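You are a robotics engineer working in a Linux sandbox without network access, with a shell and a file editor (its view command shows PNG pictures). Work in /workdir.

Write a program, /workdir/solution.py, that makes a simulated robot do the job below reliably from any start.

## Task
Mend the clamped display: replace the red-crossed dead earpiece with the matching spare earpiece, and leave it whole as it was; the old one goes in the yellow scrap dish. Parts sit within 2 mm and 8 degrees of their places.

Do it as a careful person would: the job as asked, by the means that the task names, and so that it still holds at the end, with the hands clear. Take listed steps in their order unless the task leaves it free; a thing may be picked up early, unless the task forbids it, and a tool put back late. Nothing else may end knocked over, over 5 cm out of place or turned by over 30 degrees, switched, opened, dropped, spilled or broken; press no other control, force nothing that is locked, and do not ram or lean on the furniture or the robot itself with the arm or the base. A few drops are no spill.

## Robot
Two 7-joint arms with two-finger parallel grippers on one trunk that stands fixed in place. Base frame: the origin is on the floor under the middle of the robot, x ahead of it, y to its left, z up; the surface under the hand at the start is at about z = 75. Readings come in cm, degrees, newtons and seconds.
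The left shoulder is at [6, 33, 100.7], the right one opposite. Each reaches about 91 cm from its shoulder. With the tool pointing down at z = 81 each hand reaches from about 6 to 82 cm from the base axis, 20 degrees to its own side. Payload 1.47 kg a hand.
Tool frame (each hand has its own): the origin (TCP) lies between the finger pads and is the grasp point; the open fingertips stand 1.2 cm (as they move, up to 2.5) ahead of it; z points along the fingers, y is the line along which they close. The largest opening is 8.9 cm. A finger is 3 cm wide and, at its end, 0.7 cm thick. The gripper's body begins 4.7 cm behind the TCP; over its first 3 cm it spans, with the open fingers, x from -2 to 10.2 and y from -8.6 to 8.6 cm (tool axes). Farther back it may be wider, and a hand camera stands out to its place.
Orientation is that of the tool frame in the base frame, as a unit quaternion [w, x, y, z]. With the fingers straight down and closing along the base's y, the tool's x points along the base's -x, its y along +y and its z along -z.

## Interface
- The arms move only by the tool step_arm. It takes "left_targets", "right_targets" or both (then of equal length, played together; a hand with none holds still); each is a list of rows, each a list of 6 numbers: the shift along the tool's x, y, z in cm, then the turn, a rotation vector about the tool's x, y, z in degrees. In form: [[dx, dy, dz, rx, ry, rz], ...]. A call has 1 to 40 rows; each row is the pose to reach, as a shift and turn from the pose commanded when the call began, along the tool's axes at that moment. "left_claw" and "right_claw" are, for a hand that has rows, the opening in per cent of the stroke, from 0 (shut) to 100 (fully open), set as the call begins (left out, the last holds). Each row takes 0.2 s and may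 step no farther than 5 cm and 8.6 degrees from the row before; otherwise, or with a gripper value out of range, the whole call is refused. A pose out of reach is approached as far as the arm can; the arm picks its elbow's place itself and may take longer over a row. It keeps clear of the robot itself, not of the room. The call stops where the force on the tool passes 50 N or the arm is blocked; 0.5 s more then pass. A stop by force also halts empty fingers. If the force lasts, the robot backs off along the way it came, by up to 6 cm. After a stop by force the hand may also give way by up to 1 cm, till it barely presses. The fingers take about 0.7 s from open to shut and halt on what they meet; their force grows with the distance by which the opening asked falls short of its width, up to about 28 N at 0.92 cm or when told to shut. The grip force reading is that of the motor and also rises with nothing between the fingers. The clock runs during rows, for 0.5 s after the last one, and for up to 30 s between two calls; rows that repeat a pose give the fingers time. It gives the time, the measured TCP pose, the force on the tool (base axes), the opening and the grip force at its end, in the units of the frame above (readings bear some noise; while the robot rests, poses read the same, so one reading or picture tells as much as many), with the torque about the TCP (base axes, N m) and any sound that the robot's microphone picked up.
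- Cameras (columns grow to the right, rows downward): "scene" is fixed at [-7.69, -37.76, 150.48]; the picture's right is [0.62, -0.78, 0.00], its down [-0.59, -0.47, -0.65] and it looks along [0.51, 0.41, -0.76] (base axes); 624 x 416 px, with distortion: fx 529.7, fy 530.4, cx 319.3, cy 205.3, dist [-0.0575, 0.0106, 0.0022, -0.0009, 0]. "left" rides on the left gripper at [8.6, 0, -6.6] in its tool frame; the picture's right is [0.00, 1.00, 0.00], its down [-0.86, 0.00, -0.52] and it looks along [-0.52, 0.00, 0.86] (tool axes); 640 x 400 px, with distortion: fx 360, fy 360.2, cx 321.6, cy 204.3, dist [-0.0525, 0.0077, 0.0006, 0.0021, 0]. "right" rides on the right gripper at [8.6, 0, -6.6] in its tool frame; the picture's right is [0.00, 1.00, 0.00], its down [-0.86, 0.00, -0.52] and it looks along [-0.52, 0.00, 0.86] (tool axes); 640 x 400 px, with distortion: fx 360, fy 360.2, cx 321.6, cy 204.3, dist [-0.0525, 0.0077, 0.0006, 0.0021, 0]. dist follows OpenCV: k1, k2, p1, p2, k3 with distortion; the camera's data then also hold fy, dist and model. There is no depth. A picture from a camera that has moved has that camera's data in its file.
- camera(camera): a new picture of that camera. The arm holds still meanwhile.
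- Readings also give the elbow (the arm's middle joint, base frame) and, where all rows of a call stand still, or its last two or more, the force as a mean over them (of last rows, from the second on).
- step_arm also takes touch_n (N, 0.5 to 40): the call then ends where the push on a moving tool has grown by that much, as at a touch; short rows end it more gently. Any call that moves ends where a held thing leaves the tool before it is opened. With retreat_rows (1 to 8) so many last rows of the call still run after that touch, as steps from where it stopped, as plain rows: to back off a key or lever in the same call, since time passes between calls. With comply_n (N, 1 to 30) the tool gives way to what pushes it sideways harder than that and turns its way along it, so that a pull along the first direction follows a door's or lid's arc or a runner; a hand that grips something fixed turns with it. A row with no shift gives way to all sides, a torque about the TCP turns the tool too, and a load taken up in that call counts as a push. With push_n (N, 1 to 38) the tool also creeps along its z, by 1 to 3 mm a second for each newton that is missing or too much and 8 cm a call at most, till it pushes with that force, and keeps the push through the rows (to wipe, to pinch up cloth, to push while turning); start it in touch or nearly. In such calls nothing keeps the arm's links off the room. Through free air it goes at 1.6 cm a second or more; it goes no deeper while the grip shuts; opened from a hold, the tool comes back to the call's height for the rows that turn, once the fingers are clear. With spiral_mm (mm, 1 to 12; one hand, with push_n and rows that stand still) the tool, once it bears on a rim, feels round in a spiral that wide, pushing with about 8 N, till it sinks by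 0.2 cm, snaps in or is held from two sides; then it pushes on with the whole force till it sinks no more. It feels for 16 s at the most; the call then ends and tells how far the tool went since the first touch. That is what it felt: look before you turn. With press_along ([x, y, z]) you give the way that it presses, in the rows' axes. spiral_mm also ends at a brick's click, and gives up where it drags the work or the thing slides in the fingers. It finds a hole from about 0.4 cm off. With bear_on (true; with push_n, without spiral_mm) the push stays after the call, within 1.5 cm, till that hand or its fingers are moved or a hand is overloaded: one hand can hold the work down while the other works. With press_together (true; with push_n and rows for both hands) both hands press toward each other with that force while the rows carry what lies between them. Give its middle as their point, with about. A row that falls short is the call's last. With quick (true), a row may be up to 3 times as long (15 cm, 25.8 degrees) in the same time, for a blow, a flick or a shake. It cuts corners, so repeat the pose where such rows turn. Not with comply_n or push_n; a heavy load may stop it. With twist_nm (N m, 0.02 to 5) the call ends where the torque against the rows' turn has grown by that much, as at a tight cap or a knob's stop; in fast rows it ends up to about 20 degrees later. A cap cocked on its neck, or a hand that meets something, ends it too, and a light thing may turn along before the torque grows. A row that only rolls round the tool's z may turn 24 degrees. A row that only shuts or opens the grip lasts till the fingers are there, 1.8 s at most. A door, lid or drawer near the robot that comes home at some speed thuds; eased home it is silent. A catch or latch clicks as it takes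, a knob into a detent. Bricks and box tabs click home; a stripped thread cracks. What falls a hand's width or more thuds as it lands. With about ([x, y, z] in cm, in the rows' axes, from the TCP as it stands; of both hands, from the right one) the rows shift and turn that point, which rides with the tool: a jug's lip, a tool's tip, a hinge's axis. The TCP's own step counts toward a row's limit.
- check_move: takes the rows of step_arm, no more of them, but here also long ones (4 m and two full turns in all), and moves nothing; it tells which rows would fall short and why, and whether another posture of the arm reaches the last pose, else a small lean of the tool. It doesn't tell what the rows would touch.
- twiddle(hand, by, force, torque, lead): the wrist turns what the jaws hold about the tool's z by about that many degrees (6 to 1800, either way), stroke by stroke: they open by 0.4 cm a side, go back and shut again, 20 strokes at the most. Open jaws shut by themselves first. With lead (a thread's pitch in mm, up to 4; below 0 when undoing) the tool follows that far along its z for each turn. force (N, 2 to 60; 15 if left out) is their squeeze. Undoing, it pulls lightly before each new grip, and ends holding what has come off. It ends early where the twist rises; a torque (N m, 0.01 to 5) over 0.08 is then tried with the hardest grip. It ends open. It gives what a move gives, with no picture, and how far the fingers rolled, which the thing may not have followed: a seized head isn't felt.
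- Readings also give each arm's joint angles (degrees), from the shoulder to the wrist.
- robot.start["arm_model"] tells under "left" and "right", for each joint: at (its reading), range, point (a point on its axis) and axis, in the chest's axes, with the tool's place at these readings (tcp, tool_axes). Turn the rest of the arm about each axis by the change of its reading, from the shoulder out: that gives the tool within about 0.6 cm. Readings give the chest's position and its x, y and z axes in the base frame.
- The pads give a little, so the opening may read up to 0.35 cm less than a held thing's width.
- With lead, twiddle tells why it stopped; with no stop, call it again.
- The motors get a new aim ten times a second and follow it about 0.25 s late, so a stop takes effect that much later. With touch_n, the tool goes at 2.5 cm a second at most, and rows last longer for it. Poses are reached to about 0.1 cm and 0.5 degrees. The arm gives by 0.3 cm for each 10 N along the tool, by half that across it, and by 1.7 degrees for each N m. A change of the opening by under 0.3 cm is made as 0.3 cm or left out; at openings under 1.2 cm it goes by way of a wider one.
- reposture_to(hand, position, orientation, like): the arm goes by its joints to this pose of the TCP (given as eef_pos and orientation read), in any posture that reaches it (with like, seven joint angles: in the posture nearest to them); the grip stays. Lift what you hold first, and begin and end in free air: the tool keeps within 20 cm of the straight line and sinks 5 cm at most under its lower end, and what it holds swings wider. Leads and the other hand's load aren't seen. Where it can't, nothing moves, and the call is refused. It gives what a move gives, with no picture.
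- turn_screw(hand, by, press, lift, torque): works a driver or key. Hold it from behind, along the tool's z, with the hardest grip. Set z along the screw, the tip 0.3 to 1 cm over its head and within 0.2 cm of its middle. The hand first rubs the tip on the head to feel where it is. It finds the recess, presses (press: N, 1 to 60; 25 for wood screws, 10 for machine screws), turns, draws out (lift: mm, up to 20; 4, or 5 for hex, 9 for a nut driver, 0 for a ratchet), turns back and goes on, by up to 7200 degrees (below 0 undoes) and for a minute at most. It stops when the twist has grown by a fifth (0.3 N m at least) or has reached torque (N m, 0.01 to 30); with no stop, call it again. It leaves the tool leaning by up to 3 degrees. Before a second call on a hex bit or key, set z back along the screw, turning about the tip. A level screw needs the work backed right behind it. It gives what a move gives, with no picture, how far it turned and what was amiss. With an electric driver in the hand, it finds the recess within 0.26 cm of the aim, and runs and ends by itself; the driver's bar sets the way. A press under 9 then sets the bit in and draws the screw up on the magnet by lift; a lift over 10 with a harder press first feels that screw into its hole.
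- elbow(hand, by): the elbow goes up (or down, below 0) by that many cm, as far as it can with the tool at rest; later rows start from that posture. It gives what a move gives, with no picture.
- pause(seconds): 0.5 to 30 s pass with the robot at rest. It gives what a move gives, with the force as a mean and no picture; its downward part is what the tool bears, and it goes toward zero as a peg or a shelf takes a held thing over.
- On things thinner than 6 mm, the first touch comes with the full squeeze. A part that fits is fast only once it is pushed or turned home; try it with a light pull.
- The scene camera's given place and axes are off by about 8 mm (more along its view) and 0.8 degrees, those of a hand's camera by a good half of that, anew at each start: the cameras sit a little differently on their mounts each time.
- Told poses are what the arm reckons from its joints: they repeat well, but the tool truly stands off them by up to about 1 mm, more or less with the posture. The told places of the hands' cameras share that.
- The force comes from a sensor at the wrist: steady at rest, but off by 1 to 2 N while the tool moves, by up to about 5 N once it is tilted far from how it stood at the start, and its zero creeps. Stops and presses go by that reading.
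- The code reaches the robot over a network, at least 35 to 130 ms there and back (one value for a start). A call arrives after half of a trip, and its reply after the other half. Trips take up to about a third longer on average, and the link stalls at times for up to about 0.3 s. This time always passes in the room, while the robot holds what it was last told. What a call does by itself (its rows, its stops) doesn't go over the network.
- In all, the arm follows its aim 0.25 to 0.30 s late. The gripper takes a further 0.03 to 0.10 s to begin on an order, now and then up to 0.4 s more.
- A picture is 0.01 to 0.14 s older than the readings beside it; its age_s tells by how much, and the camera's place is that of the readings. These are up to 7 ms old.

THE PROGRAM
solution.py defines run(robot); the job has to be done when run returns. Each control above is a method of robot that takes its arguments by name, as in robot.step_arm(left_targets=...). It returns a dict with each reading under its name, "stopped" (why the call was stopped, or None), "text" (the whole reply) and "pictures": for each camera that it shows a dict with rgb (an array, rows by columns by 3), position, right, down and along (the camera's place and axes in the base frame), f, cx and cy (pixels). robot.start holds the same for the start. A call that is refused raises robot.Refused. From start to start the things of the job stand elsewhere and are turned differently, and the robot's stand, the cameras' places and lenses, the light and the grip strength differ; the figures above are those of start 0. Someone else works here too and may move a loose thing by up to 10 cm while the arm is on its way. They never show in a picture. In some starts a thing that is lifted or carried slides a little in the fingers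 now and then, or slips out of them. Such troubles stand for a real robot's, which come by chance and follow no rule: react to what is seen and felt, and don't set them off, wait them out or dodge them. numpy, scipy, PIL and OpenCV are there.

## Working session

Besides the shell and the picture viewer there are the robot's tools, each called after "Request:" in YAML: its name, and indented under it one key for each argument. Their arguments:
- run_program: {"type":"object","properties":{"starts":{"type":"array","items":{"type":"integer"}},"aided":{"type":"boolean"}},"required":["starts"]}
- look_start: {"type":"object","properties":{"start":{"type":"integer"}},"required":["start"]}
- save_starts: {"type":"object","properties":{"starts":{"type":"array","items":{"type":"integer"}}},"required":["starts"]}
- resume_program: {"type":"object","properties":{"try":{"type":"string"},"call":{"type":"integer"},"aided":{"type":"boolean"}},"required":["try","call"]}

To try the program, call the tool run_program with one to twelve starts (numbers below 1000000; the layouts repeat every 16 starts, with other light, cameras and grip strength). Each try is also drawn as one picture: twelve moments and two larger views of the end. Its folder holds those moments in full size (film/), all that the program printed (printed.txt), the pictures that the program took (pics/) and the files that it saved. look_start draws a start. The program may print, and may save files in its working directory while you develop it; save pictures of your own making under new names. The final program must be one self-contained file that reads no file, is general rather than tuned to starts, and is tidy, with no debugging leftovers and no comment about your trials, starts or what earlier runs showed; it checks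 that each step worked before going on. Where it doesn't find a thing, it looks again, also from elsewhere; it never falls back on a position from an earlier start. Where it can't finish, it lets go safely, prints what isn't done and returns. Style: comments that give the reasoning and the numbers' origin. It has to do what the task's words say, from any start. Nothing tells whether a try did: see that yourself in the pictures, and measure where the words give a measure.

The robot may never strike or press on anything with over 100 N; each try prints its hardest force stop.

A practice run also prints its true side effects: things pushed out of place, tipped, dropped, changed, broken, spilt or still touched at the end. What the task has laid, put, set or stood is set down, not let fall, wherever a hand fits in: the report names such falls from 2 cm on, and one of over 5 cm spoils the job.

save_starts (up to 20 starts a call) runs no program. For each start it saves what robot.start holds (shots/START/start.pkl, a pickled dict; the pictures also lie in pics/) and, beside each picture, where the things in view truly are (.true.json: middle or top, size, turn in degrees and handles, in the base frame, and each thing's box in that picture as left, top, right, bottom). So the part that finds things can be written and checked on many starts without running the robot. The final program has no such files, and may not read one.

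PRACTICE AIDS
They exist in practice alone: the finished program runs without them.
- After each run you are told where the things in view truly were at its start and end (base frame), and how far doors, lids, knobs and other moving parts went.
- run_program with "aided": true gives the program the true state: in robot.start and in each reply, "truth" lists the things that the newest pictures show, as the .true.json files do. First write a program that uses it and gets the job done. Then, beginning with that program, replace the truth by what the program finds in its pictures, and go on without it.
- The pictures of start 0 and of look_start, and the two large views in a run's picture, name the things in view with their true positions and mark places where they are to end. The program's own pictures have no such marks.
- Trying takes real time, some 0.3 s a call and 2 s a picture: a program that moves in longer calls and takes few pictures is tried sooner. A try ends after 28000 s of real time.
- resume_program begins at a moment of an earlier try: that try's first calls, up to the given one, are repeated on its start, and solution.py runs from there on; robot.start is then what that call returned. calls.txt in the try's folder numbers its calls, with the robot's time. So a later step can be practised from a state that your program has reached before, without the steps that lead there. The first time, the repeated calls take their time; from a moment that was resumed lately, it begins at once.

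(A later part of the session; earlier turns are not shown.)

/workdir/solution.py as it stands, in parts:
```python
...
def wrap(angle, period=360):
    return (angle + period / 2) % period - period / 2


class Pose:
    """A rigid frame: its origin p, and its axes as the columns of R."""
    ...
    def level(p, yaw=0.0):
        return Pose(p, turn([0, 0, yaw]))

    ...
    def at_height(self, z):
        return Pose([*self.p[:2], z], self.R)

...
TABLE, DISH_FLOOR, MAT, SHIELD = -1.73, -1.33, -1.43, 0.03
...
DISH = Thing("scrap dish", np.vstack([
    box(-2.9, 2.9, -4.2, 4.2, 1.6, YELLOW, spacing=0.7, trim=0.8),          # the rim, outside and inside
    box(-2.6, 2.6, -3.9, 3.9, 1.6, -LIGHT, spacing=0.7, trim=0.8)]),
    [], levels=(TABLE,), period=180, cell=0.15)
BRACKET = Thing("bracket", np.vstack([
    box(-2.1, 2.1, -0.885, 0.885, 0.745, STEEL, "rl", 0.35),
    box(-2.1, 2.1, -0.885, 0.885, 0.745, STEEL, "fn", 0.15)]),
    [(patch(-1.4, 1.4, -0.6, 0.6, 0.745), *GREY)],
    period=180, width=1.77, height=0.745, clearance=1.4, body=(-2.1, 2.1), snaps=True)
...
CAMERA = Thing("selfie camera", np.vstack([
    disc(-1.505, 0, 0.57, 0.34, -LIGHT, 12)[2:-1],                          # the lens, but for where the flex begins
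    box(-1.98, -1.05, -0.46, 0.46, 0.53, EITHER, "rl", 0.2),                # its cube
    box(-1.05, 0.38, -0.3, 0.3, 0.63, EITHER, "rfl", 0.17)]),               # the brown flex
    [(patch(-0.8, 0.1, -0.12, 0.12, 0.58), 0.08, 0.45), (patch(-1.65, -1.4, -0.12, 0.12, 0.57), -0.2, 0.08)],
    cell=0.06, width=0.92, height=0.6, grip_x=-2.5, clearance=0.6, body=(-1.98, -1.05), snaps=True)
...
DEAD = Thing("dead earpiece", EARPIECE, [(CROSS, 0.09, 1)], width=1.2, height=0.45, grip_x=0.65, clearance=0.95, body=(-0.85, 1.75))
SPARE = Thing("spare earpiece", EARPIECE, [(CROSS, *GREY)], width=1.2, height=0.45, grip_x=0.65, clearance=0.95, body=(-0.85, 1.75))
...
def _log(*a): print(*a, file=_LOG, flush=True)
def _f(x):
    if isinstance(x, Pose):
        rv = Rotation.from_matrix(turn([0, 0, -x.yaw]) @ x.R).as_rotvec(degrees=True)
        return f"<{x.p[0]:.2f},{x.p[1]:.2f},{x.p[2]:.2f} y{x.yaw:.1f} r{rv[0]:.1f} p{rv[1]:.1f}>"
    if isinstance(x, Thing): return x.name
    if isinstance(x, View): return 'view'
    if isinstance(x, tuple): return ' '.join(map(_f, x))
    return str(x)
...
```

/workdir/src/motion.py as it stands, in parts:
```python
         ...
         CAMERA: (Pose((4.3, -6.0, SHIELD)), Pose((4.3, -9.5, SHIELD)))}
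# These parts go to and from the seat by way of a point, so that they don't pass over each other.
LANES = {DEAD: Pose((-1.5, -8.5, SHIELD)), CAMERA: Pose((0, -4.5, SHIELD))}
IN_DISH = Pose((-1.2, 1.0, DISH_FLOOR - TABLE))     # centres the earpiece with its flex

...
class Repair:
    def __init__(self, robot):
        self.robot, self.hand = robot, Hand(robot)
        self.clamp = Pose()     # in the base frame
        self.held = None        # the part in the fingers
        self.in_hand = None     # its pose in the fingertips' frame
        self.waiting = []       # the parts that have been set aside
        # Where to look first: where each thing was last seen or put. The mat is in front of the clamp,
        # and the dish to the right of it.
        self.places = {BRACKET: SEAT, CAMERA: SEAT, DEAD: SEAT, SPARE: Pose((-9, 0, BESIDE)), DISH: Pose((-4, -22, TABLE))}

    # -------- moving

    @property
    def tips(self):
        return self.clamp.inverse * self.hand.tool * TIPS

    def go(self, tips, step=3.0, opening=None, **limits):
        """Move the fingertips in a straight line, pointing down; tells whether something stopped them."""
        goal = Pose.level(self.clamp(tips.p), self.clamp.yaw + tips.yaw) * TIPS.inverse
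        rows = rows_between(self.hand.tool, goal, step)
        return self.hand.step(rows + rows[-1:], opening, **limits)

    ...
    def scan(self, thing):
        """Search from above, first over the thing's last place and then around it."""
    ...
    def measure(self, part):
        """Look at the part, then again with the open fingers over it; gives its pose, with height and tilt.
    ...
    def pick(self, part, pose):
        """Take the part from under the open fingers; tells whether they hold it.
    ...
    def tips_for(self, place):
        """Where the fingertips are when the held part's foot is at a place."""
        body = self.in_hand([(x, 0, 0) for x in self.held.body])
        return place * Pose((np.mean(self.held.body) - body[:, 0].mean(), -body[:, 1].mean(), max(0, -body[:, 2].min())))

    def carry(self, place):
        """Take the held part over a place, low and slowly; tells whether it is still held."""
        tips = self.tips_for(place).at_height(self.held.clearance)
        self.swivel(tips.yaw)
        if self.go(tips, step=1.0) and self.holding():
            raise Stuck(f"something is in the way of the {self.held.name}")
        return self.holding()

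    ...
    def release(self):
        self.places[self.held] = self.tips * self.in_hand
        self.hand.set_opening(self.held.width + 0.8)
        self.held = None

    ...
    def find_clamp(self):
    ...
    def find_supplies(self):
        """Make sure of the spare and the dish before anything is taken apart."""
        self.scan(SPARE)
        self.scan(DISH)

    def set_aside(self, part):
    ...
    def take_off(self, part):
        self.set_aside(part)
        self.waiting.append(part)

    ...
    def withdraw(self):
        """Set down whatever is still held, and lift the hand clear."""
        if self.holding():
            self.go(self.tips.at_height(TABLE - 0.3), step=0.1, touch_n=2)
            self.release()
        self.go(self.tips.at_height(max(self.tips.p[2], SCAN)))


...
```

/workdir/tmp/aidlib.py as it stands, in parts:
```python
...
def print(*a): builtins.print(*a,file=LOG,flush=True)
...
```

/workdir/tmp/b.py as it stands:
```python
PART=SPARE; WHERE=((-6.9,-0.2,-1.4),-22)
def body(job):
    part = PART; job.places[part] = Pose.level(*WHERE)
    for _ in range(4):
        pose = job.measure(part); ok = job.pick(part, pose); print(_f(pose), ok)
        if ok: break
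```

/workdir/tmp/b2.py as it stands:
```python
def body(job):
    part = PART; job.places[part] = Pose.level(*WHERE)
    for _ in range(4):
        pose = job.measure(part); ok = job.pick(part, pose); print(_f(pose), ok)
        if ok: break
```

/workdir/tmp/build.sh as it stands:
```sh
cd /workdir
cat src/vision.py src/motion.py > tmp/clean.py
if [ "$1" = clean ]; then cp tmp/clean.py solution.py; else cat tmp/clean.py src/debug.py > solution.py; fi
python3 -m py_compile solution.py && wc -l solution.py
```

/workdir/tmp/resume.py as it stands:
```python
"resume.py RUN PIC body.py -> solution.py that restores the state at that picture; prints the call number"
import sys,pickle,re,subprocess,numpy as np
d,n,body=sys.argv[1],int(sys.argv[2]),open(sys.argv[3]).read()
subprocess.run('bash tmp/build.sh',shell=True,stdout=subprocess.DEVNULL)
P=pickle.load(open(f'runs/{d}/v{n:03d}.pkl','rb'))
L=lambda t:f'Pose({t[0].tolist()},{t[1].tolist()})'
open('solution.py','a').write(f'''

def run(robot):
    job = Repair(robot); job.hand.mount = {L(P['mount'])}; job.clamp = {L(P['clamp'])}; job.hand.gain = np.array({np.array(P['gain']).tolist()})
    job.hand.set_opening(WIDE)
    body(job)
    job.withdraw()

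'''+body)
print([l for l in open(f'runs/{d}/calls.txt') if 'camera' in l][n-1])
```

```bash
cd /workdir && grep -v -E "clamp <|pic |share" runs/022_start44/log.txt | cut -c1-150 | sed -n 1,62p
```

```text
      130.7 n2 <-0.37,-0.48,2.31 y0.3 r0.0 p-0.2> F [0.0, 0.6, -0.2] w 5.32  
      131.7 n2 <-2.33,-0.45,2.28 y0.3 r0.0 p-0.2> F [0.1, 0.1, -0.5] w 5.32  
    detect spare earpiece <-6.90,-0.23,-1.36 y-21.9 r0.2 p0.3> [1.   1.   0.6  0.58]
  < find spare earpiece = view <-6.90,-0.23,-1.36 y-21.9 r0.2 p0.3>
      133.9 n4 <-6.26,-0.50,2.35 y-22.2 r0.0 p0.2> F [-0.2, 0.6, -0.6] w 2.04  
      135.8 n4 <-6.37,-0.39,-0.30 y-22.0 r0.0 p0.2> F [-0.1, 0.3, -0.2] w 2.04 {'touch_n': 6} 
  < measure spare earpiece = <-6.86,-0.23,-1.46 y-22.1 r-0.4 p-0.2>
      137.1 n2 <-6.21,-0.46,-0.25 y-22.0 r0.0 p-0.3> F [-0.4, 0.3, -0.2] w 2.04  
      138.6 n4 <-6.25,-0.49,-0.73 y-22.0 r0.0 p0.2> F [0.0, 0.5, -0.2] w 2.04 {'touch_n': 4} ['stopped in row 4 ']
      139.8 n22 <-6.25,-0.49,-0.73 y-22.0 r0.0 p0.2> F [0.3, 0.6, -0.5] w 2.04 {'touch_n': 1.5} ['stopped in row 3 ']
      141.0 n22 <-6.25,-0.48,-0.73 y-22.0 r0.0 p0.2> F [0.2, 0.4, -0.3] w 2.04 {'touch_n': 1.5} ['stopped in row 3 ']
      142.2 n22 <-6.25,-0.46,-0.73 y-22.0 r0.0 p0.2> F [-0.1, 0.4, -0.4] w 2.04 {'touch_n': 1.5} ['stopped in row 3 ']
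      143.4 n3 <-6.20,-0.49,2.37 y-22.0 r0.2 p0.1> F [-0.1, 0.4, 0.0] w 2.04  
      144.5 n2 <-6.91,-1.99,2.26 y-22.0 r0.2 p-0.5> F [0.4, 0.7, -0.7] w 0.0  
      147.6 n12 <-6.88,-1.91,-0.83 y-22.0 r0.0 p0.2> F [0.2, 0.7, -0.3] w 0.0 {'touch_n': 4} ['stopped in row 12']
      148.7 n17 <-6.89,-1.92,-0.83 y-22.0 r0.0 p0.2> F [0.0, 0.5, -0.7] w 0.0 {'touch_n': 1.5} ['stopped in row 3 ']
      149.8 n17 <-6.89,-1.91,-0.83 y-22.0 r0.0 p0.2> F [0.0, 0.6, -0.7] w 0.0 {'touch_n': 1.5} ['stopped in row 3 ']
      151.0 n17 <-6.89,-1.90,-0.83 y-22.0 r0.0 p0.2> F [0.2, 0.7, -0.5] w 0.0 {'touch_n': 1.5} ['stopped in row 3 ']
      152.2 n3 <-6.89,-1.86,2.28 y-22.0 r0.0 p0.2> F [0.3, 0.5, -0.6] w 0.0  
      153.4 n3 <-5.68,1.00,2.27 y-22.0 r0.2 p-0.4> F [-0.1, 0.6, -0.7] w 0.0  
      156.5 n12 <-5.68,1.03,-0.93 y-22.0 r0.0 p0.2> F [-0.1, 0.5, -0.3] w 0.0 {'touch_n': 4} 
      159.6 n15 <-5.58,1.00,-1.49 y-22.4 r0.1 p-0.1> F [0.5, 0.5, -0.1] w 0.0 {'touch_n': 1.5} ['stopped in row 13']
      160.9 n3 <-5.62,0.95,2.30 y-22.4 r0.1 p-0.1> F [0.1, 0.2, -0.3] w 0.0  
      161.9 n2 <-6.09,-0.01,2.32 y-22.4 r0.1 p-0.1> F [0.1, 0.9, -0.4] w 0.0  
      164.8 n11 <-6.09,-0.18,-0.60 y-21.9 r-0.0 p-0.1> F [0.1, 0.6, -0.3] w 0.0 {'touch_n': 4} 
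      167.6 n13 <-6.09,-0.04,-1.05 y-21.9 r-0.0 p-0.2> F [0.0, 0.7, 0.7] w 0.0 {'touch_n': 1.5} ['stopped in row 11']
      169.9 n8 <-5.53,1.48,-1.11 y-21.8 r0.1 p-0.1> F [0.5, 0.9, 2.1] w 0.0 {'push_n': 3} 
      171.1 n3 <-5.54,1.45,2.46 y-21.9 r0.2 p0.2> F [0.0, 0.5, -0.3] w 0.0  
  < slide_clear spare earpiece <-6.86,-0.23,-1.46 y-22.1 r-0.4 p-0.2> = None
  < pick spare earpiece <-6.86,-0.23,-1.46 y-22.1 r-0.4 p-0.2> = False in_hand None
      172.6 n4 <-2.23,-0.52,2.31 y-0.4 r0.2 p0.2> F [0.3, 0.7, -0.3] w 5.32  
    detect spare earpiece <-6.93,-0.24,-1.37 y-22.1 r0.1 p0.3> [1.   1.   0.56 0.56]
  < find spare earpiece = view <-6.93,-0.24,-1.37 y-22.1 r0.1 p0.3>
      174.7 n4 <-6.35,-0.54,2.29 y-21.8 r0.2 p-0.3> F [0.2, 0.7, -0.5] w 2.01  
      176.6 n4 <-6.35,-0.50,-0.33 y-22.3 r-0.4 p-0.3> F [0.0, 0.6, -0.3] w 2.01 {'touch_n': 6} 
      177.8 n2 <-6.32,-0.48,2.36 y-22.3 r0.2 p0.1> F [0.3, 0.8, -0.5] w 2.01  
      179.2 n4 <-2.33,-0.49,2.26 y-0.1 r-0.0 p-0.0> F [0.4, 0.6, -0.6] w 5.32  
    detect spare earpiece <-6.93,-0.24,-1.37 y-22.1 r0.2 p0.3> [1.  1.  0.6 0.6]
  < find spare earpiece = view <-6.93,-0.24,-1.37 y-22.1 r0.2 p0.3>
      181.2 n4 <-6.33,-0.47,2.31 y-22.1 r0.2 p-0.5> F [0.1, 0.7, -0.6] w 2.01  
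      183.1 n4 <-6.31,-0.50,-0.25 y-22.0 r0.1 p0.1> F [0.4, 0.3, -0.7] w 2.01 {'touch_n': 6} 
  < measure spare earpiece = <-6.92,-0.23,-1.36 y-22.2 r0.2 p0.3>
      184.4 n2 <-6.31,-0.49,-0.25 y-22.0 r0.2 p0.1> F [0.2, 0.2, -0.9] w 2.01  
      185.8 n4 <-6.29,-0.46,-0.73 y-22.4 r0.2 p-0.5> F [0.2, 0.3, -0.2] w 2.01 {'touch_n': 4} ['stopped in row 4 ']
      187.0 n21 <-6.30,-0.45,-0.73 y-22.4 r0.2 p-0.5> F [-0.1, 0.2, -0.3] w 2.01 {'touch_n': 1.5} ['stopped in row 3 ']
      188.2 n21 <-6.30,-0.44,-0.73 y-22.4 r0.2 p-0.5> F [-0.2, 0.4, -0.2] w 2.01 {'touch_n': 1.5} ['stopped in row 3 ']
      189.4 n21 <-6.29,-0.43,-0.73 y-22.4 r0.2 p-0.5> F [0.0, 0.2, -0.1] w 2.01 {'touch_n': 1.5} ['stopped in row 3 ']
      190.6 n3 <-6.29,-0.41,2.33 y-22.4 r0.2 p-0.0> F [0.3, 0.4, -0.4] w 2.01  
      191.7 n2 <-6.91,-1.96,2.31 y-22.4 r0.2 p-0.0> F [-0.1, 1.1, -0.2] w 0.0  
      194.7 n12 <-6.89,-1.96,-0.81 y-22.0 r0.3 p-0.5> F [0.2, -0.3, 1.2] w 0.0 {'touch_n': 4} 
      195.9 n16 <-6.91,-1.97,-0.81 y-22.0 r0.3 p-0.5> F [0.0, 0.1, 0.3] w 0.0 {'touch_n': 1.5} ['stopped in row 3 ']
      197.1 n16 <-6.91,-1.96,-0.81 y-22.0 r0.3 p-0.5> F [0.0, 0.3, -0.4] w 0.0 {'touch_n': 1.5} ['stopped in row 3 ']
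      198.3 n16 <-6.90,-1.96,-0.81 y-22.0 r0.3 p-0.5> F [-0.1, 0.3, -0.3] w 0.0 {'touch_n': 1.5} ['stopped in row 3 ']
      199.5 n3 <-6.88,-1.94,2.29 y-22.0 r-0.2 p0.0> F [0.1, 1.0, -0.8] w 0.0  
      200.8 n3 <-5.75,0.96,2.28 y-22.1 r0.2 p0.1> F [0.3, 0.5, -0.4] w 0.0  
      203.8 n12 <-5.67,0.99,-0.86 y-22.6 r0.1 p-0.5> F [0.6, 0.5, -0.2] w 0.0 {'touch_n': 4} 
      207.1 n15 <-5.73,1.02,-1.50 y-22.2 r0.2 p-0.1> F [0.1, 0.8, -0.1] w 0.0 {'touch_n': 1.5} ['stopped in row 14']
      208.4 n3 <-5.74,1.06,2.29 y-22.2 r0.2 p-0.1> F [0.3, 0.6, -0.7] w 0.0  
      209.4 n2 <-6.12,-0.13,2.32 y-22.2 r0.2 p-0.1> F [0.4, 0.5, -0.7] w 0.0  
      212.2 n11 <-6.17,-0.11,-0.44 y-22.2 r0.2 p-0.1> F [0.3, 0.4, -0.3] w 0.0 {'touch_n': 4} 
      215.5 n15 <-6.21,-0.13,-1.04 y-22.2 r0.2 p-0.1> F [0.2, 0.3, 0.3] w 0.0 {'touch_n': 1.5} ['stopped in row 13']
      217.8 n8 <-5.63,1.33,-1.51 y-22.2 r-0.1 p-0.2> F [-1.2, -1.6, 3.3] w 0.0 {'push_n': 3} 
```

```bash
cd /workdir && (echo "PART=DEAD; WHERE=((-3.9,-16.1,-1.7),22)"; cat tmp/b2.py) > tmp/b.py; python3 tmp/resume.py 019_start49 28 tmp/b.py
```

```text
110 132.5 s camera
```

Request:
resume_program:
  try: "019_start49"
  call: 110

```text
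start 49: the program ran to its end; ended at 204 s after 46 calls; force stops 0; side effects: none; picture: runs/023_start49/film.png
truly, at the start (base frame, cm): matching spare earpiece middle [31.9, -1.2, 76.2], turned -85.0 degrees; earpiece bracket middle [43.2, -3.0, 77.1], turned -90.0 degrees; red-crossed dead earpiece middle [44.4, -4.0, 76.9], turned -90.0 degrees; yellow scrap dish top [34.1, -29.4, 75.4], turned -79.0 degrees; broad spare earpiece middle [31.2, 4.4, 76.2], turned -85.0 degrees; curing button middle [57.0, -29.0, 81.3], slid to -0.0 (shut 0.0, open 0.2); yellow scrap dish middle [34.1, -29.4, 75.8], turned -79.0 degrees; red spares mat middle [31.9, -3.1, 75.5], turned -85.0 degrees; narrow spare earpiece middle [32.4, -6.3, 76.2], turned -85.0 degrees; glue brush middle [52.0, 8.8, 75.4], turned -90.0 degrees; test button middle [54.5, 17.5, 77.3], slid to -0.0 (shut 0.0, open 0.2); cleaner lid middle [63.3, -8.5, 86.7], turned to -0.0 degrees (shut 0.0, open 105.0); logic board middle [53.5, -1.0, 75.1], turned -86.0 degrees; glue pot lid middle [53.8, -15.3, 76.6], turned -90.0 degrees; charging pad middle [59.5, 8.2, 75.5], turned -90.0 degrees; ultraviolet glue pot middle [53.8, -15.3, 75.9], turned -90.0 degrees
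truly, at the end (base frame, cm): matching spare earpiece middle [31.9, -1.2, 76.2], turned -85.0 degrees; selfie camera middle [46.8, -9.0, 77.0], turned -91.0 degrees; earpiece bracket middle [43.5, 3.6, 75.4], turned 92.0 degrees; red-crossed dead earpiece middle [41.4, -20.5, 75.2], turned -69.0 degrees; yellow scrap dish top [34.1, -29.4, 75.4], turned -79.0 degrees; yellow scrap dish middle [34.1, -29.4, 75.8], turned -79.0 degrees; glue pot lid middle [53.8, -15.3, 76.6], turned -90.0 degrees; curing button middle [57.0, -29.0, 81.3], slid to -0.0 (shut 0.0, open 0.2); ultraviolet glue pot middle [53.8, -15.3, 75.9], turned -90.0 degrees; cleaner start button middle [57.6, -13.5, 78.3], slid to -0.0 (shut 0.0, open 0.2); narrow spare earpiece middle [32.4, -6.3, 76.2], turned -85.0 degrees; logic board middle [53.5, -8.5, 75.1], turned -95.0 degrees; cleaner lid middle [63.3, -8.5, 86.7], turned to -0.0 degrees (shut 0.0, open 105.0); red spares mat middle [31.9, -3.1, 75.5], turned -85.0 degrees; curing drawer middle [60.4, -25.5, 76.5], slid to 0.0 (shut 0.0, open 15.0); curing box middle [63.5, -25.5, 78.1], turned -90.0 degrees
truly, parts that move: curing button slides from 0 (shut) to 2 (open) mm: -0 at the start, -0 to -0 on the way, -0 at the end; test button slides from 0 (shut) to 2 (open) mm: -0 at the start, -0 to -0 on the way, -0 at the end; cleaner lid turns from 0 (shut) to 105 (open) degrees: -0 at the start, -0 to -0 on the way, -0 at the end; heat dial turns from 0 (shut) to 180 (open) degrees: 0 at the start, 0 to 0 on the way, 0 at the end; heating plate switch turns from -9 (shut) to 9 (open) degrees: -9 at the start, -9 to -9 on the way, -9 at the end; cleaner start button slides from 0 (shut) to 2 (open) mm: -0 at the start, -0 to -0 on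 the way, -0 at the end; curing drawer slides from 0 (shut) to 150 (open) mm: 0 at the start, 0 to 0 on the way, 0 at the end
<-3.92,-16.09,-1.74 y21.8 r1.4 p0.1> False
<-3.26,-17.10,-1.76 y21.0 r0.9 p0.3> True
```

```bash
cd /workdir && python3 - <<'E'
p='src/motion.py'; s=open(p).read()
def rep(a,b):
    global s
    assert s.count(a)==1,(s.count(a),a)
    s=s.replace(a,b)
rep('''# These parts go to and from the seat by way of a point, so that they don't pass over each other.
LANES = {DEAD: Pose((-1.5, -8.5, SHIELD)), CAMERA: Pose((0, -4.5, SHIELD))}
''','')
rep('''DISH: Pose((-4, -22, TABLE))}
''','''DISH: Pose((-4, -22, TABLE))}
        # Points that parts pass on the way to or from the seat, so that they aren't carried over other things.
        self.lanes = {DEAD: Pose((-1.5, -8.5, SHIELD)), CAMERA: Pose((0, -4.5, SHIELD))}
''')
s=s.replace('LANES','self.lanes')
rep('''        self.scan(SPARE)
        self.scan(DISH)
''','''        self.lanes[SPARE] = self.scan(SPARE) * Pose((5, 0, 0))      # straight off the end of its rib
        self.scan(DISH)
''')
open(p,'w').write(s)
E
cat > src/h_dead.py <<'E'


def run(robot):
    job = Repair(robot); rng = np.random.default_rng(int(robot.start['pictures']['right']['rgb'].sum()))
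    job.find_clamp(); job.find_supplies(); job.take_off(BRACKET); job.take_off(CAMERA)
    dish = job.places[DISH]; place = dish * Pose.level((0, 0, 0), wrap(dish.yaw, 90) - dish.yaw) * IN_DISH
    print('dish', _f(dish))
    try:
        for n in range(9):
            for tries in range(4):
                pose = job.measure(DEAD); ok = job.pick(DEAD, pose)
                if n: print('    ', _f(pose), ok)
                if ok: break
            else: break
            if n == 8 or not job.carry(job.lanes[DEAD]): continue
            a, b = job.tips, job.tips_for(place).at_height(DEAD.clearance)
            y = rng.uniform(-12.3, min(-15.5, b.p[1] + 3)); k = (y - a.p[1]) / (b.p[1] - a.p[1])
            job.go(Pose.level(a.p + k * (b.p - a.p), a.yaw + k * wrap(b.yaw - a.yaw)), step=1.0)
            _log('    INJECT left the tool', _f(job.tips)); print('drop %.1f %.1f' % tuple(job.tips.p[:2]), end='')
            job.go(Pose.level(a.p + (k + .08) * (b.p - a.p), job.tips.yaw), step=1.0, opening=DEAD.width + 0.5)
            job.release()
    except Stuck as e: print(e)
    job.withdraw()
E
bash tmp/build.sh && cat src/h_dead.py >> solution.py; grep -h "truly\|dish" runs/018_start3*/log.txt | grep "< scan scrap" | cut -c1-70 | awk 'NR%3==1' | head -20
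```

```text
871 solution.py
  < scan scrap dish = <-6.90,-18.76,-1.54 y21.0 r-0.9 p-1.4>
  < scan scrap dish = <-6.90,-18.69,-1.61 y21.6 r0.7 p-1.9>
  < scan scrap dish = <-6.91,-18.69,-1.60 y21.5 r0.9 p-1.8>
  < scan scrap dish = <-9.08,-26.43,-1.68 y11.3 r0.5 p-1.6>
  < scan scrap dish = <-4.08,-28.31,-1.47 y-22.2 r-0.4 p-1.5>
  < scan scrap dish = <1.06,-22.47,-1.59 y8.9 r0.5 p-1.6>
  < scan scrap dish = <-9.99,-23.58,-1.51 y-20.6 r-0.6 p-1.5>
  < scan scrap dish = <-1.37,-29.30,-1.60 y22.4 r1.0 p-1.6>
  < scan scrap dish = <0.29,-24.64,-1.50 y-34.6 r-0.6 p-1.4>
  < scan scrap dish = <0.55,-21.00,-1.53 y32.1 r1.3 p-1.7>
```

Request:
run_program:
  starts: [32,35,38,41]

```text
start 32: the program crashed; ended at 94 s after 65 calls; force stops 0; side effects: ear dead is still touched; picture: runs/024_start32/film.png
truly, at the start (base frame, cm): matching spare earpiece middle [33.3, -7.1, 76.2], turned -100.0 degrees; earpiece bracket middle [43.2, -8.0, 77.1], turned -90.0 degrees; red-crossed dead earpiece middle [44.4, -9.0, 76.9], turned -90.0 degrees; yellow scrap dish top [36.3, -26.7, 75.4], turned -69.0 degrees; test button middle [54.5, 12.5, 77.3], slid to -0.0 (shut 0.0, open 0.2); curing button middle [57.0, -34.0, 81.3], slid to -0.0 (shut 0.0, open 0.2); glue brush middle [52.0, 3.8, 75.4], turned -90.0 degrees; speaker tester middle [57.5, 15.5, 76.3], turned -90.0 degrees; charging pad middle [59.5, 3.2, 75.5], turned -90.0 degrees; cleaner lid middle [63.3, -13.5, 86.7], turned to -0.0 degrees (shut 0.0, open 105.0); heat dial middle [55.3, 26.4, 77.9], turned to 0.0 degrees (shut 0.0, open 180.0); logic board middle [53.5, -6.0, 75.1], turned -86.0 degrees; yellow scrap dish middle [36.3, -26.7, 75.8], turned -69.0 degrees; slim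 earpiece speaker middle [71.3, 8.9, 75.6], turned -80.0 degrees; broad spare earpiece middle [34.1, -1.5, 76.2], turned -100.0 degrees; curing box middle [63.5, -30.5, 78.1], turned -90.0 degrees
truly, at the end (base frame, cm): matching spare earpiece middle [33.3, -7.1, 76.2], turned -100.0 degrees; selfie camera middle [46.8, -14.0, 77.0], turned -90.0 degrees; earpiece bracket middle [43.7, -1.5, 75.4], turned -91.0 degrees; red-crossed dead earpiece middle [43.0, -17.5, 77.7], turned -90.0 degrees; yellow scrap dish top [36.3, -26.7, 75.4], turned -69.0 degrees; narrow spare earpiece middle [32.5, -12.1, 76.2], turned -100.0 degrees; glue pot lid middle [53.8, -20.3, 76.6], turned -90.0 degrees; logic board middle [53.5, -13.5, 75.1], turned -95.0 degrees; yellow scrap dish middle [36.3, -26.7, 75.8], turned -69.0 degrees; ultraviolet glue pot middle [53.8, -20.3, 75.9], turned -90.0 degrees; red spares mat middle [32.8, -8.8, 75.5], turned -100.0 degrees; cleaner start button middle [57.6, -18.5, 78.3], slid to -0.0 (shut 0.0, open 0.2); logic board middle [53.5, -6.0, 75.1], turned -86.0 degrees; broad spare earpiece middle [34.1, -1.5, 76.2], turned -100.0 degrees; ultrasonic cleaner middle [63.5, -13.5, 80.7], turned -90.0 degrees; cleaner lid middle [63.3, -13.5, 86.7], turned to -0.0 degrees (shut 0.0, open 105.0)
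truly, parts that move: test button slides from 0 (shut) to 2 (open) mm: -0 at the start, -0 to -0 on the way, -0 at the end; curing button slides from 0 (shut) to 2 (open) mm: -0 at the start, -0 to -0 on the way, -0 at the end; cleaner lid turns from 0 (shut) to 105 (open) degrees: -0 at the start, -0 to -0 on the way, -0 at the end; heat dial turns from 0 (shut) to 180 (open) degrees: 0 at the start, 0 to 0 on the way, 0 at the end; curing drawer slides from 0 (shut) to 150 (open) mm: 0 at the start, 0 to 0 on the way, 0 at the end; cleaner start button slides from 0 (shut) to 2 (open) mm: -0 at the start, -0 to -0 on the way, -0 at the end; heating plate switch turns from -9 (shut) to 9 (open) degrees: -9 at the start, -9 to -9 on the way, -9 at the end; swabs drawer slides from 0 (shut) to 95 (open) mm: 0 at the start, 0 to 0 on the way, 0 at the end
dish <-6.90,-18.74,-1.57 y21.0 r-0.8 p-1.4>
Traceback (most recent call last):
  File "solution.py", line 888, in run
    y = rng.uniform(-12.3, min(-15.5, b.p[1] + 3)); k = (y - a.p[1]) / (b.p[1] - a.p[1])
  File "numpy/random/_generator.pyx", line 1098, in numpy.random._generator.Generator.uniform
  File "numpy/random/_common.pyx", line 635, in numpy.random._common.cont
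  File "numpy/random/_common.pyx", line 433, in numpy.random._common.check_constraint
ValueError: high - low < 0

start 35: the program crashed; ended at 88 s after 65 calls; force stops 0; side effects: ear dead is still touched; picture: runs/024_start35/film.png
truly, at the start (base frame, cm): matching spare earpiece middle [32.8, -0.3, 76.2], turned -92.0 degrees; earpiece bracket middle [43.2, -3.0, 77.1], turned -90.0 degrees; red-crossed dead earpiece middle [44.4, -4.0, 76.9], turned -90.0 degrees; yellow scrap dish top [44.3, -25.4, 75.4], turned -81.0 degrees; test button middle [54.5, 17.5, 77.3], slid to -0.0 (shut 0.0, open 0.2); curing button middle [57.0, -29.0, 81.3], slid to -0.0 (shut 0.0, open 0.2); yellow scrap dish middle [44.3, -25.4, 75.8], turned -81.0 degrees; glue brush middle [52.0, 8.8, 75.4], turned -90.0 degrees; broad spare earpiece middle [32.9, 5.4, 76.2], turned -92.0 degrees; cleaner lid middle [63.3, -8.5, 86.7], turned to -0.0 degrees (shut 0.0, open 105.0); charging pad middle [59.5, 8.2, 75.5], turned -90.0 degrees; logic board middle [53.5, -1.0, 75.1], turned -86.0 degrees; glue pot lid middle [53.8, -15.3, 76.6], turned -90.0 degrees; speaker tester middle [57.5, 20.5, 76.3], turned -90.0 degrees; ultraviolet glue pot middle [53.8, -15.3, 75.9], turned -90.0 degrees; cleaner start button middle [57.6, -13.5, 78.3], slid to -0.0 (shut 0.0, open 0.2)
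truly, at the end (base frame, cm): matching spare earpiece middle [32.8, -0.3, 76.2], turned -92.0 degrees; selfie camera middle [46.7, -9.0, 77.0], turned -90.0 degrees; earpiece bracket middle [43.7, 3.5, 75.4], turned -90.0 degrees; red-crossed dead earpiece middle [43.0, -12.5, 77.8], turned -90.0 degrees; yellow scrap dish top [44.3, -25.4, 75.4], turned -81.0 degrees; glue pot lid middle [53.8, -15.3, 76.6], turned -90.0 degrees; logic board middle [53.5, -8.5, 75.1], turned -95.0 degrees; narrow spare earpiece middle [32.7, -5.4, 76.2], turned -92.0 degrees; ultraviolet glue pot middle [53.8, -15.3, 75.9], turned -90.0 degrees; red spares mat middle [32.6, -2.1, 75.5], turned -92.0 degrees; yellow scrap dish middle [44.3, -25.4, 75.8], turned -81.0 degrees; cleaner start button middle [57.6, -13.5, 78.3], slid to -0.0 (shut 0.0, open 0.2); logic board middle [53.5, -1.0, 75.1], turned -86.0 degrees; broad spare earpiece middle [32.9, 5.4, 76.2], turned -92.0 degrees; ultrasonic cleaner middle [63.5, -8.5, 80.7], turned -90.0 degrees; cleaner lid middle [63.3, -8.5, 86.7], turned to -0.0 degrees (shut 0.0, open 105.0)
truly, parts that move: test button slides from 0 (shut) to 2 (open) mm: -0 at the start, -0 to -0 on the way, -0 at the end; curing button slides from 0 (shut) to 2 (open) mm: -0 at the start, -0 to -0 on the way, -0 at the end; cleaner lid turns from 0 (shut) to 105 (open) degrees: -0 at the start, -0 to -0 on the way, -0 at the end; cleaner start button slides from 0 (shut) to 2 (open) mm: -0 at the start, -0 to -0 on the way, -0 at the end; curing drawer slides from 0 (shut) to 150 (open) mm: 0 at the start, 0 to 0 on the way, 0 at the end; heat dial turns from 0 (shut) to 180 (open) degrees: 0 at the start, 0 to 0 on the way, 0 at the end
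dish <1.00,-22.47,-1.57 y8.8 r0.3 p-1.0>
Traceback (most recent call last):
  File "solution.py", line 888, in run
    y = rng.uniform(-12.3, min(-15.5, b.p[1] + 3)); k = (y - a.p[1]) / (b.p[1] - a.p[1])
  File "numpy/random/_generator.pyx", line 1098, in numpy.random._generator.Generator.uniform
  File "numpy/random/_common.pyx", line 635, in numpy.random._common.cont
  File "numpy/random/_common.pyx", line 433, in numpy.random._common.check_constraint
ValueError: high - low < 0

start 38: the program crashed; ended at 92 s after 65 calls; force stops 0; side effects: ear dead is still touched; picture: runs/024_start38/film.png
truly, at the start (base frame, cm): matching spare earpiece middle [42.3, 0.4, 76.2], turned -85.0 degrees; earpiece bracket middle [53.2, -3.0, 77.1], turned -90.0 degrees; red-crossed dead earpiece middle [54.4, -4.0, 76.9], turned -90.0 degrees; yellow scrap dish top [53.6, -27.6, 75.4], turned -124.0 degrees; curing button middle [67.0, -29.0, 81.3], slid to -0.0 (shut 0.0, open 0.2); broad spare earpiece middle [41.7, 6.0, 76.2], turned -85.0 degrees; yellow scrap dish middle [53.6, -27.6, 75.8], turned -124.0 degrees; red spares mat middle [42.3, -1.4, 75.5], turned -85.0 degrees; narrow spare earpiece middle [42.8, -4.7, 76.2], turned -85.0 degrees; curing drawer middle [70.4, -25.5, 76.5], slid to 0.0 (shut 0.0, open 15.0); curing box middle [73.5, -25.5, 78.1], turned -90.0 degrees; glue brush middle [62.0, 8.8, 75.4], turned -90.0 degrees; glue pot lid middle [63.8, -15.3, 76.6], turned -90.0 degrees; yellow microfibre cloth middle [69.8, -41.2, 75.1], its own corners [[61.6, -33.3, 75.1], [61.9, -49.0, 75.1], [77.6, -49.0, 75.1], [77.3, -33.2, 75.1]], 100% lying open; test button middle [64.5, 17.5, 77.3], slid to -0.0 (shut 0.0, open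 0.2); cleaner start button middle [67.6, -13.5, 78.3], slid to -0.0 (shut 0.0, open 0.2)
truly, at the end (base frame, cm): matching spare earpiece middle [42.3, 0.4, 76.2], turned -85.0 degrees; selfie camera middle [56.8, -9.0, 77.0], turned -90.0 degrees; earpiece bracket middle [53.7, 3.6, 75.4], turned -90.0 degrees; red-crossed dead earpiece middle [53.0, -12.4, 77.8], turned -90.0 degrees; yellow scrap dish top [53.6, -27.6, 75.4], turned -124.0 degrees; glue pot lid middle [63.8, -15.3, 76.6], turned -90.0 degrees; logic board middle [63.5, -8.5, 75.1], turned -95.0 degrees; ultraviolet glue pot middle [63.8, -15.3, 75.9], turned -90.0 degrees; narrow spare earpiece middle [42.8, -4.7, 76.2], turned -85.0 degrees; red spares mat middle [42.3, -1.4, 75.5], turned -85.0 degrees; cleaner start button middle [67.6, -13.5, 78.3], slid to -0.0 (shut 0.0, open 0.2); logic board middle [63.5, -1.0, 75.1], turned -86.0 degrees; yellow scrap dish middle [53.6, -27.6, 75.8], turned -124.0 degrees; broad spare earpiece middle [41.7, 6.0, 76.2], turned -85.0 degrees; ultrasonic cleaner middle [73.5, -8.5, 80.7], turned -90.0 degrees; cleaner lid middle [73.3, -8.5, 86.7], turned to -0.0 degrees (shut 0.0, open 105.0)
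truly, parts that move: curing button slides from 0 (shut) to 2 (open) mm: -0 at the start, -0 to -0 on the way, -0 at the end; curing drawer slides from 0 (shut) to 150 (open) mm: 0 at the start, 0 to 0 on the way, 0 at the end; test button slides from 0 (shut) to 2 (open) mm: -0 at the start, -0 to -0 on the way, -0 at the end; cleaner start button slides from 0 (shut) to 2 (open) mm: -0 at the start, -0 to -0 on the way, -0 at the end; cleaner lid turns from 0 (shut) to 105 (open) degrees: -0 at the start, -0 to -0 on the way, -0 at the end; swabs drawer slides from 0 (shut) to 95 (open) mm: 0 at the start, 0 to 0 on the way, 0 at the end
dish <0.28,-24.61,-1.55 y-34.4 r-0.2 p-1.0>
Traceback (most recent call last):
  File "solution.py", line 888, in run
    y = rng.uniform(-12.3, min(-15.5, b.p[1] + 3)); k = (y - a.p[1]) / (b.p[1] - a.p[1])
  File "numpy/random/_generator.pyx", line 1098, in numpy.random._generator.Generator.uniform
  File "numpy/random/_common.pyx", line 635, in numpy.random._common.cont
  File "numpy/random/_common.pyx", line 433, in numpy.random._common.check_constraint
ValueError: high - low < 0

start 41: the program crashed; ended at 92 s after 65 calls; force stops 0; side effects: ear dead is still touched; picture: runs/024_start41/film.png
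truly, at the start (base frame, cm): matching spare earpiece middle [37.2, 1.6, 76.2], turned -93.0 degrees; earpiece bracket middle [48.2, -3.0, 77.1], turned -90.0 degrees; red-crossed dead earpiece middle [49.4, -4.0, 76.9], turned -90.0 degrees; yellow scrap dish top [50.1, -25.6, 75.4], turned -65.0 degrees; broad spare earpiece middle [37.4, 7.2, 76.2], turned -93.0 degrees; curing button middle [62.0, -29.0, 81.3], slid to -0.0 (shut 0.0, open 0.2); yellow scrap dish middle [50.1, -25.6, 75.8], turned -65.0 degrees; red spares mat middle [37.0, -0.3, 75.5], turned -93.0 degrees; narrow spare earpiece middle [37.0, -3.5, 76.2], turned -93.0 degrees; glue pot lid middle [58.8, -15.3, 76.6], turned -90.0 degrees; glue brush middle [57.0, 8.8, 75.4], turned -90.0 degrees; curing drawer middle [65.4, -25.5, 76.5], slid to 0.0 (shut 0.0, open 15.0); ultraviolet glue pot middle [58.8, -15.3, 75.9], turned -90.0 degrees; curing box middle [68.5, -25.5, 78.1], turned -90.0 degrees; test button middle [59.5, 17.5, 77.3], slid to -0.0 (shut 0.0, open 0.2); cleaner start button middle [62.6, -13.5, 78.3], slid to -0.0 (shut 0.0, open 0.2)
truly, at the end (base frame, cm): matching spare earpiece middle [37.2, 1.6, 76.2], turned -93.0 degrees; selfie camera middle [51.7, -9.0, 77.0], turned -90.0 degrees; earpiece bracket middle [48.6, 3.4, 75.4], turned -90.0 degrees; red-crossed dead earpiece middle [47.9, -12.5, 77.9], turned -90.0 degrees; yellow scrap dish top [50.1, -25.6, 75.4], turned -65.0 degrees; glue pot lid middle [58.8, -15.3, 76.6], turned -90.0 degrees; logic board middle [58.5, -8.5, 75.1], turned -95.0 degrees; ultraviolet glue pot middle [58.8, -15.3, 75.9], turned -90.0 degrees; narrow spare earpiece middle [37.0, -3.5, 76.2], turned -93.0 degrees; yellow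 scrap dish middle [50.1, -25.6, 75.8], turned -65.0 degrees; cleaner start button middle [62.6, -13.5, 78.3], slid to -0.0 (shut 0.0, open 0.2); logic board middle [58.5, -1.0, 75.1], turned -86.0 degrees; red spares mat middle [37.0, -0.3, 75.5], turned -93.0 degrees; ultrasonic cleaner middle [68.5, -8.5, 80.7], turned -90.0 degrees; broad spare earpiece middle [37.4, 7.2, 76.2], turned -93.0 degrees; cleaner lid middle [68.3, -8.5, 86.7], turned to -0.0 degrees (shut 0.0, open 105.0)
truly, parts that move: curing button slides from 0 (shut) to 2 (open) mm: -0 at the start, -0 to -0 on the way, -0 at the end; curing drawer slides from 0 (shut) to 150 (open) mm: 0 at the start, 0 to 0 on the way, 0 at the end; test button slides from 0 (shut) to 2 (open) mm: -0 at the start, -0 to -0 on the way, -0 at the end; cleaner start button slides from 0 (shut) to 2 (open) mm: -0 at the start, -0 to -0 on the way, -0 at the end; cleaner lid turns from 0 (shut) to 105 (open) degrees: -0 at the start, -0 to -0 on the way, -0 at the end; heat dial turns from 0 (shut) to 180 (open) degrees: 0 at the start, 0 to 0 on the way, 0 at the end
dish <1.75,-22.62,-1.49 y25.4 r-0.2 p-0.7>
Traceback (most recent call last):
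  File "solution.py", line 888, in run
    y = rng.uniform(-12.3, min(-15.5, b.p[1] + 3)); k = (y - a.p[1]) / (b.p[1] - a.p[1])
  File "numpy/random/_generator.pyx", line 1098, in numpy.random._generator.Generator.uniform
  File "numpy/random/_common.pyx", line 635, in numpy.random._common.cont
  File "numpy/random/_common.pyx", line 433, in numpy.random._common.check_constraint
ValueError: high - low < 0
```

```bash
cd /workdir && sed -i 's/rng.uniform(-12.3, min(-15.5, b.p\[1\] + 3))/rng.uniform(min(-15.5, b.p[1] + 3), -12.3)/' src/h_dead.py && bash tmp/build.sh && cat src/h_dead.py >> solution.py; grep -n uniform solution.py
```

```text
871 solution.py
888:            y = rng.uniform(min(-15.5, b.p[1] + 3), -12.3); k = (y - a.p[1]) / (b.p[1] - a.p[1])
```

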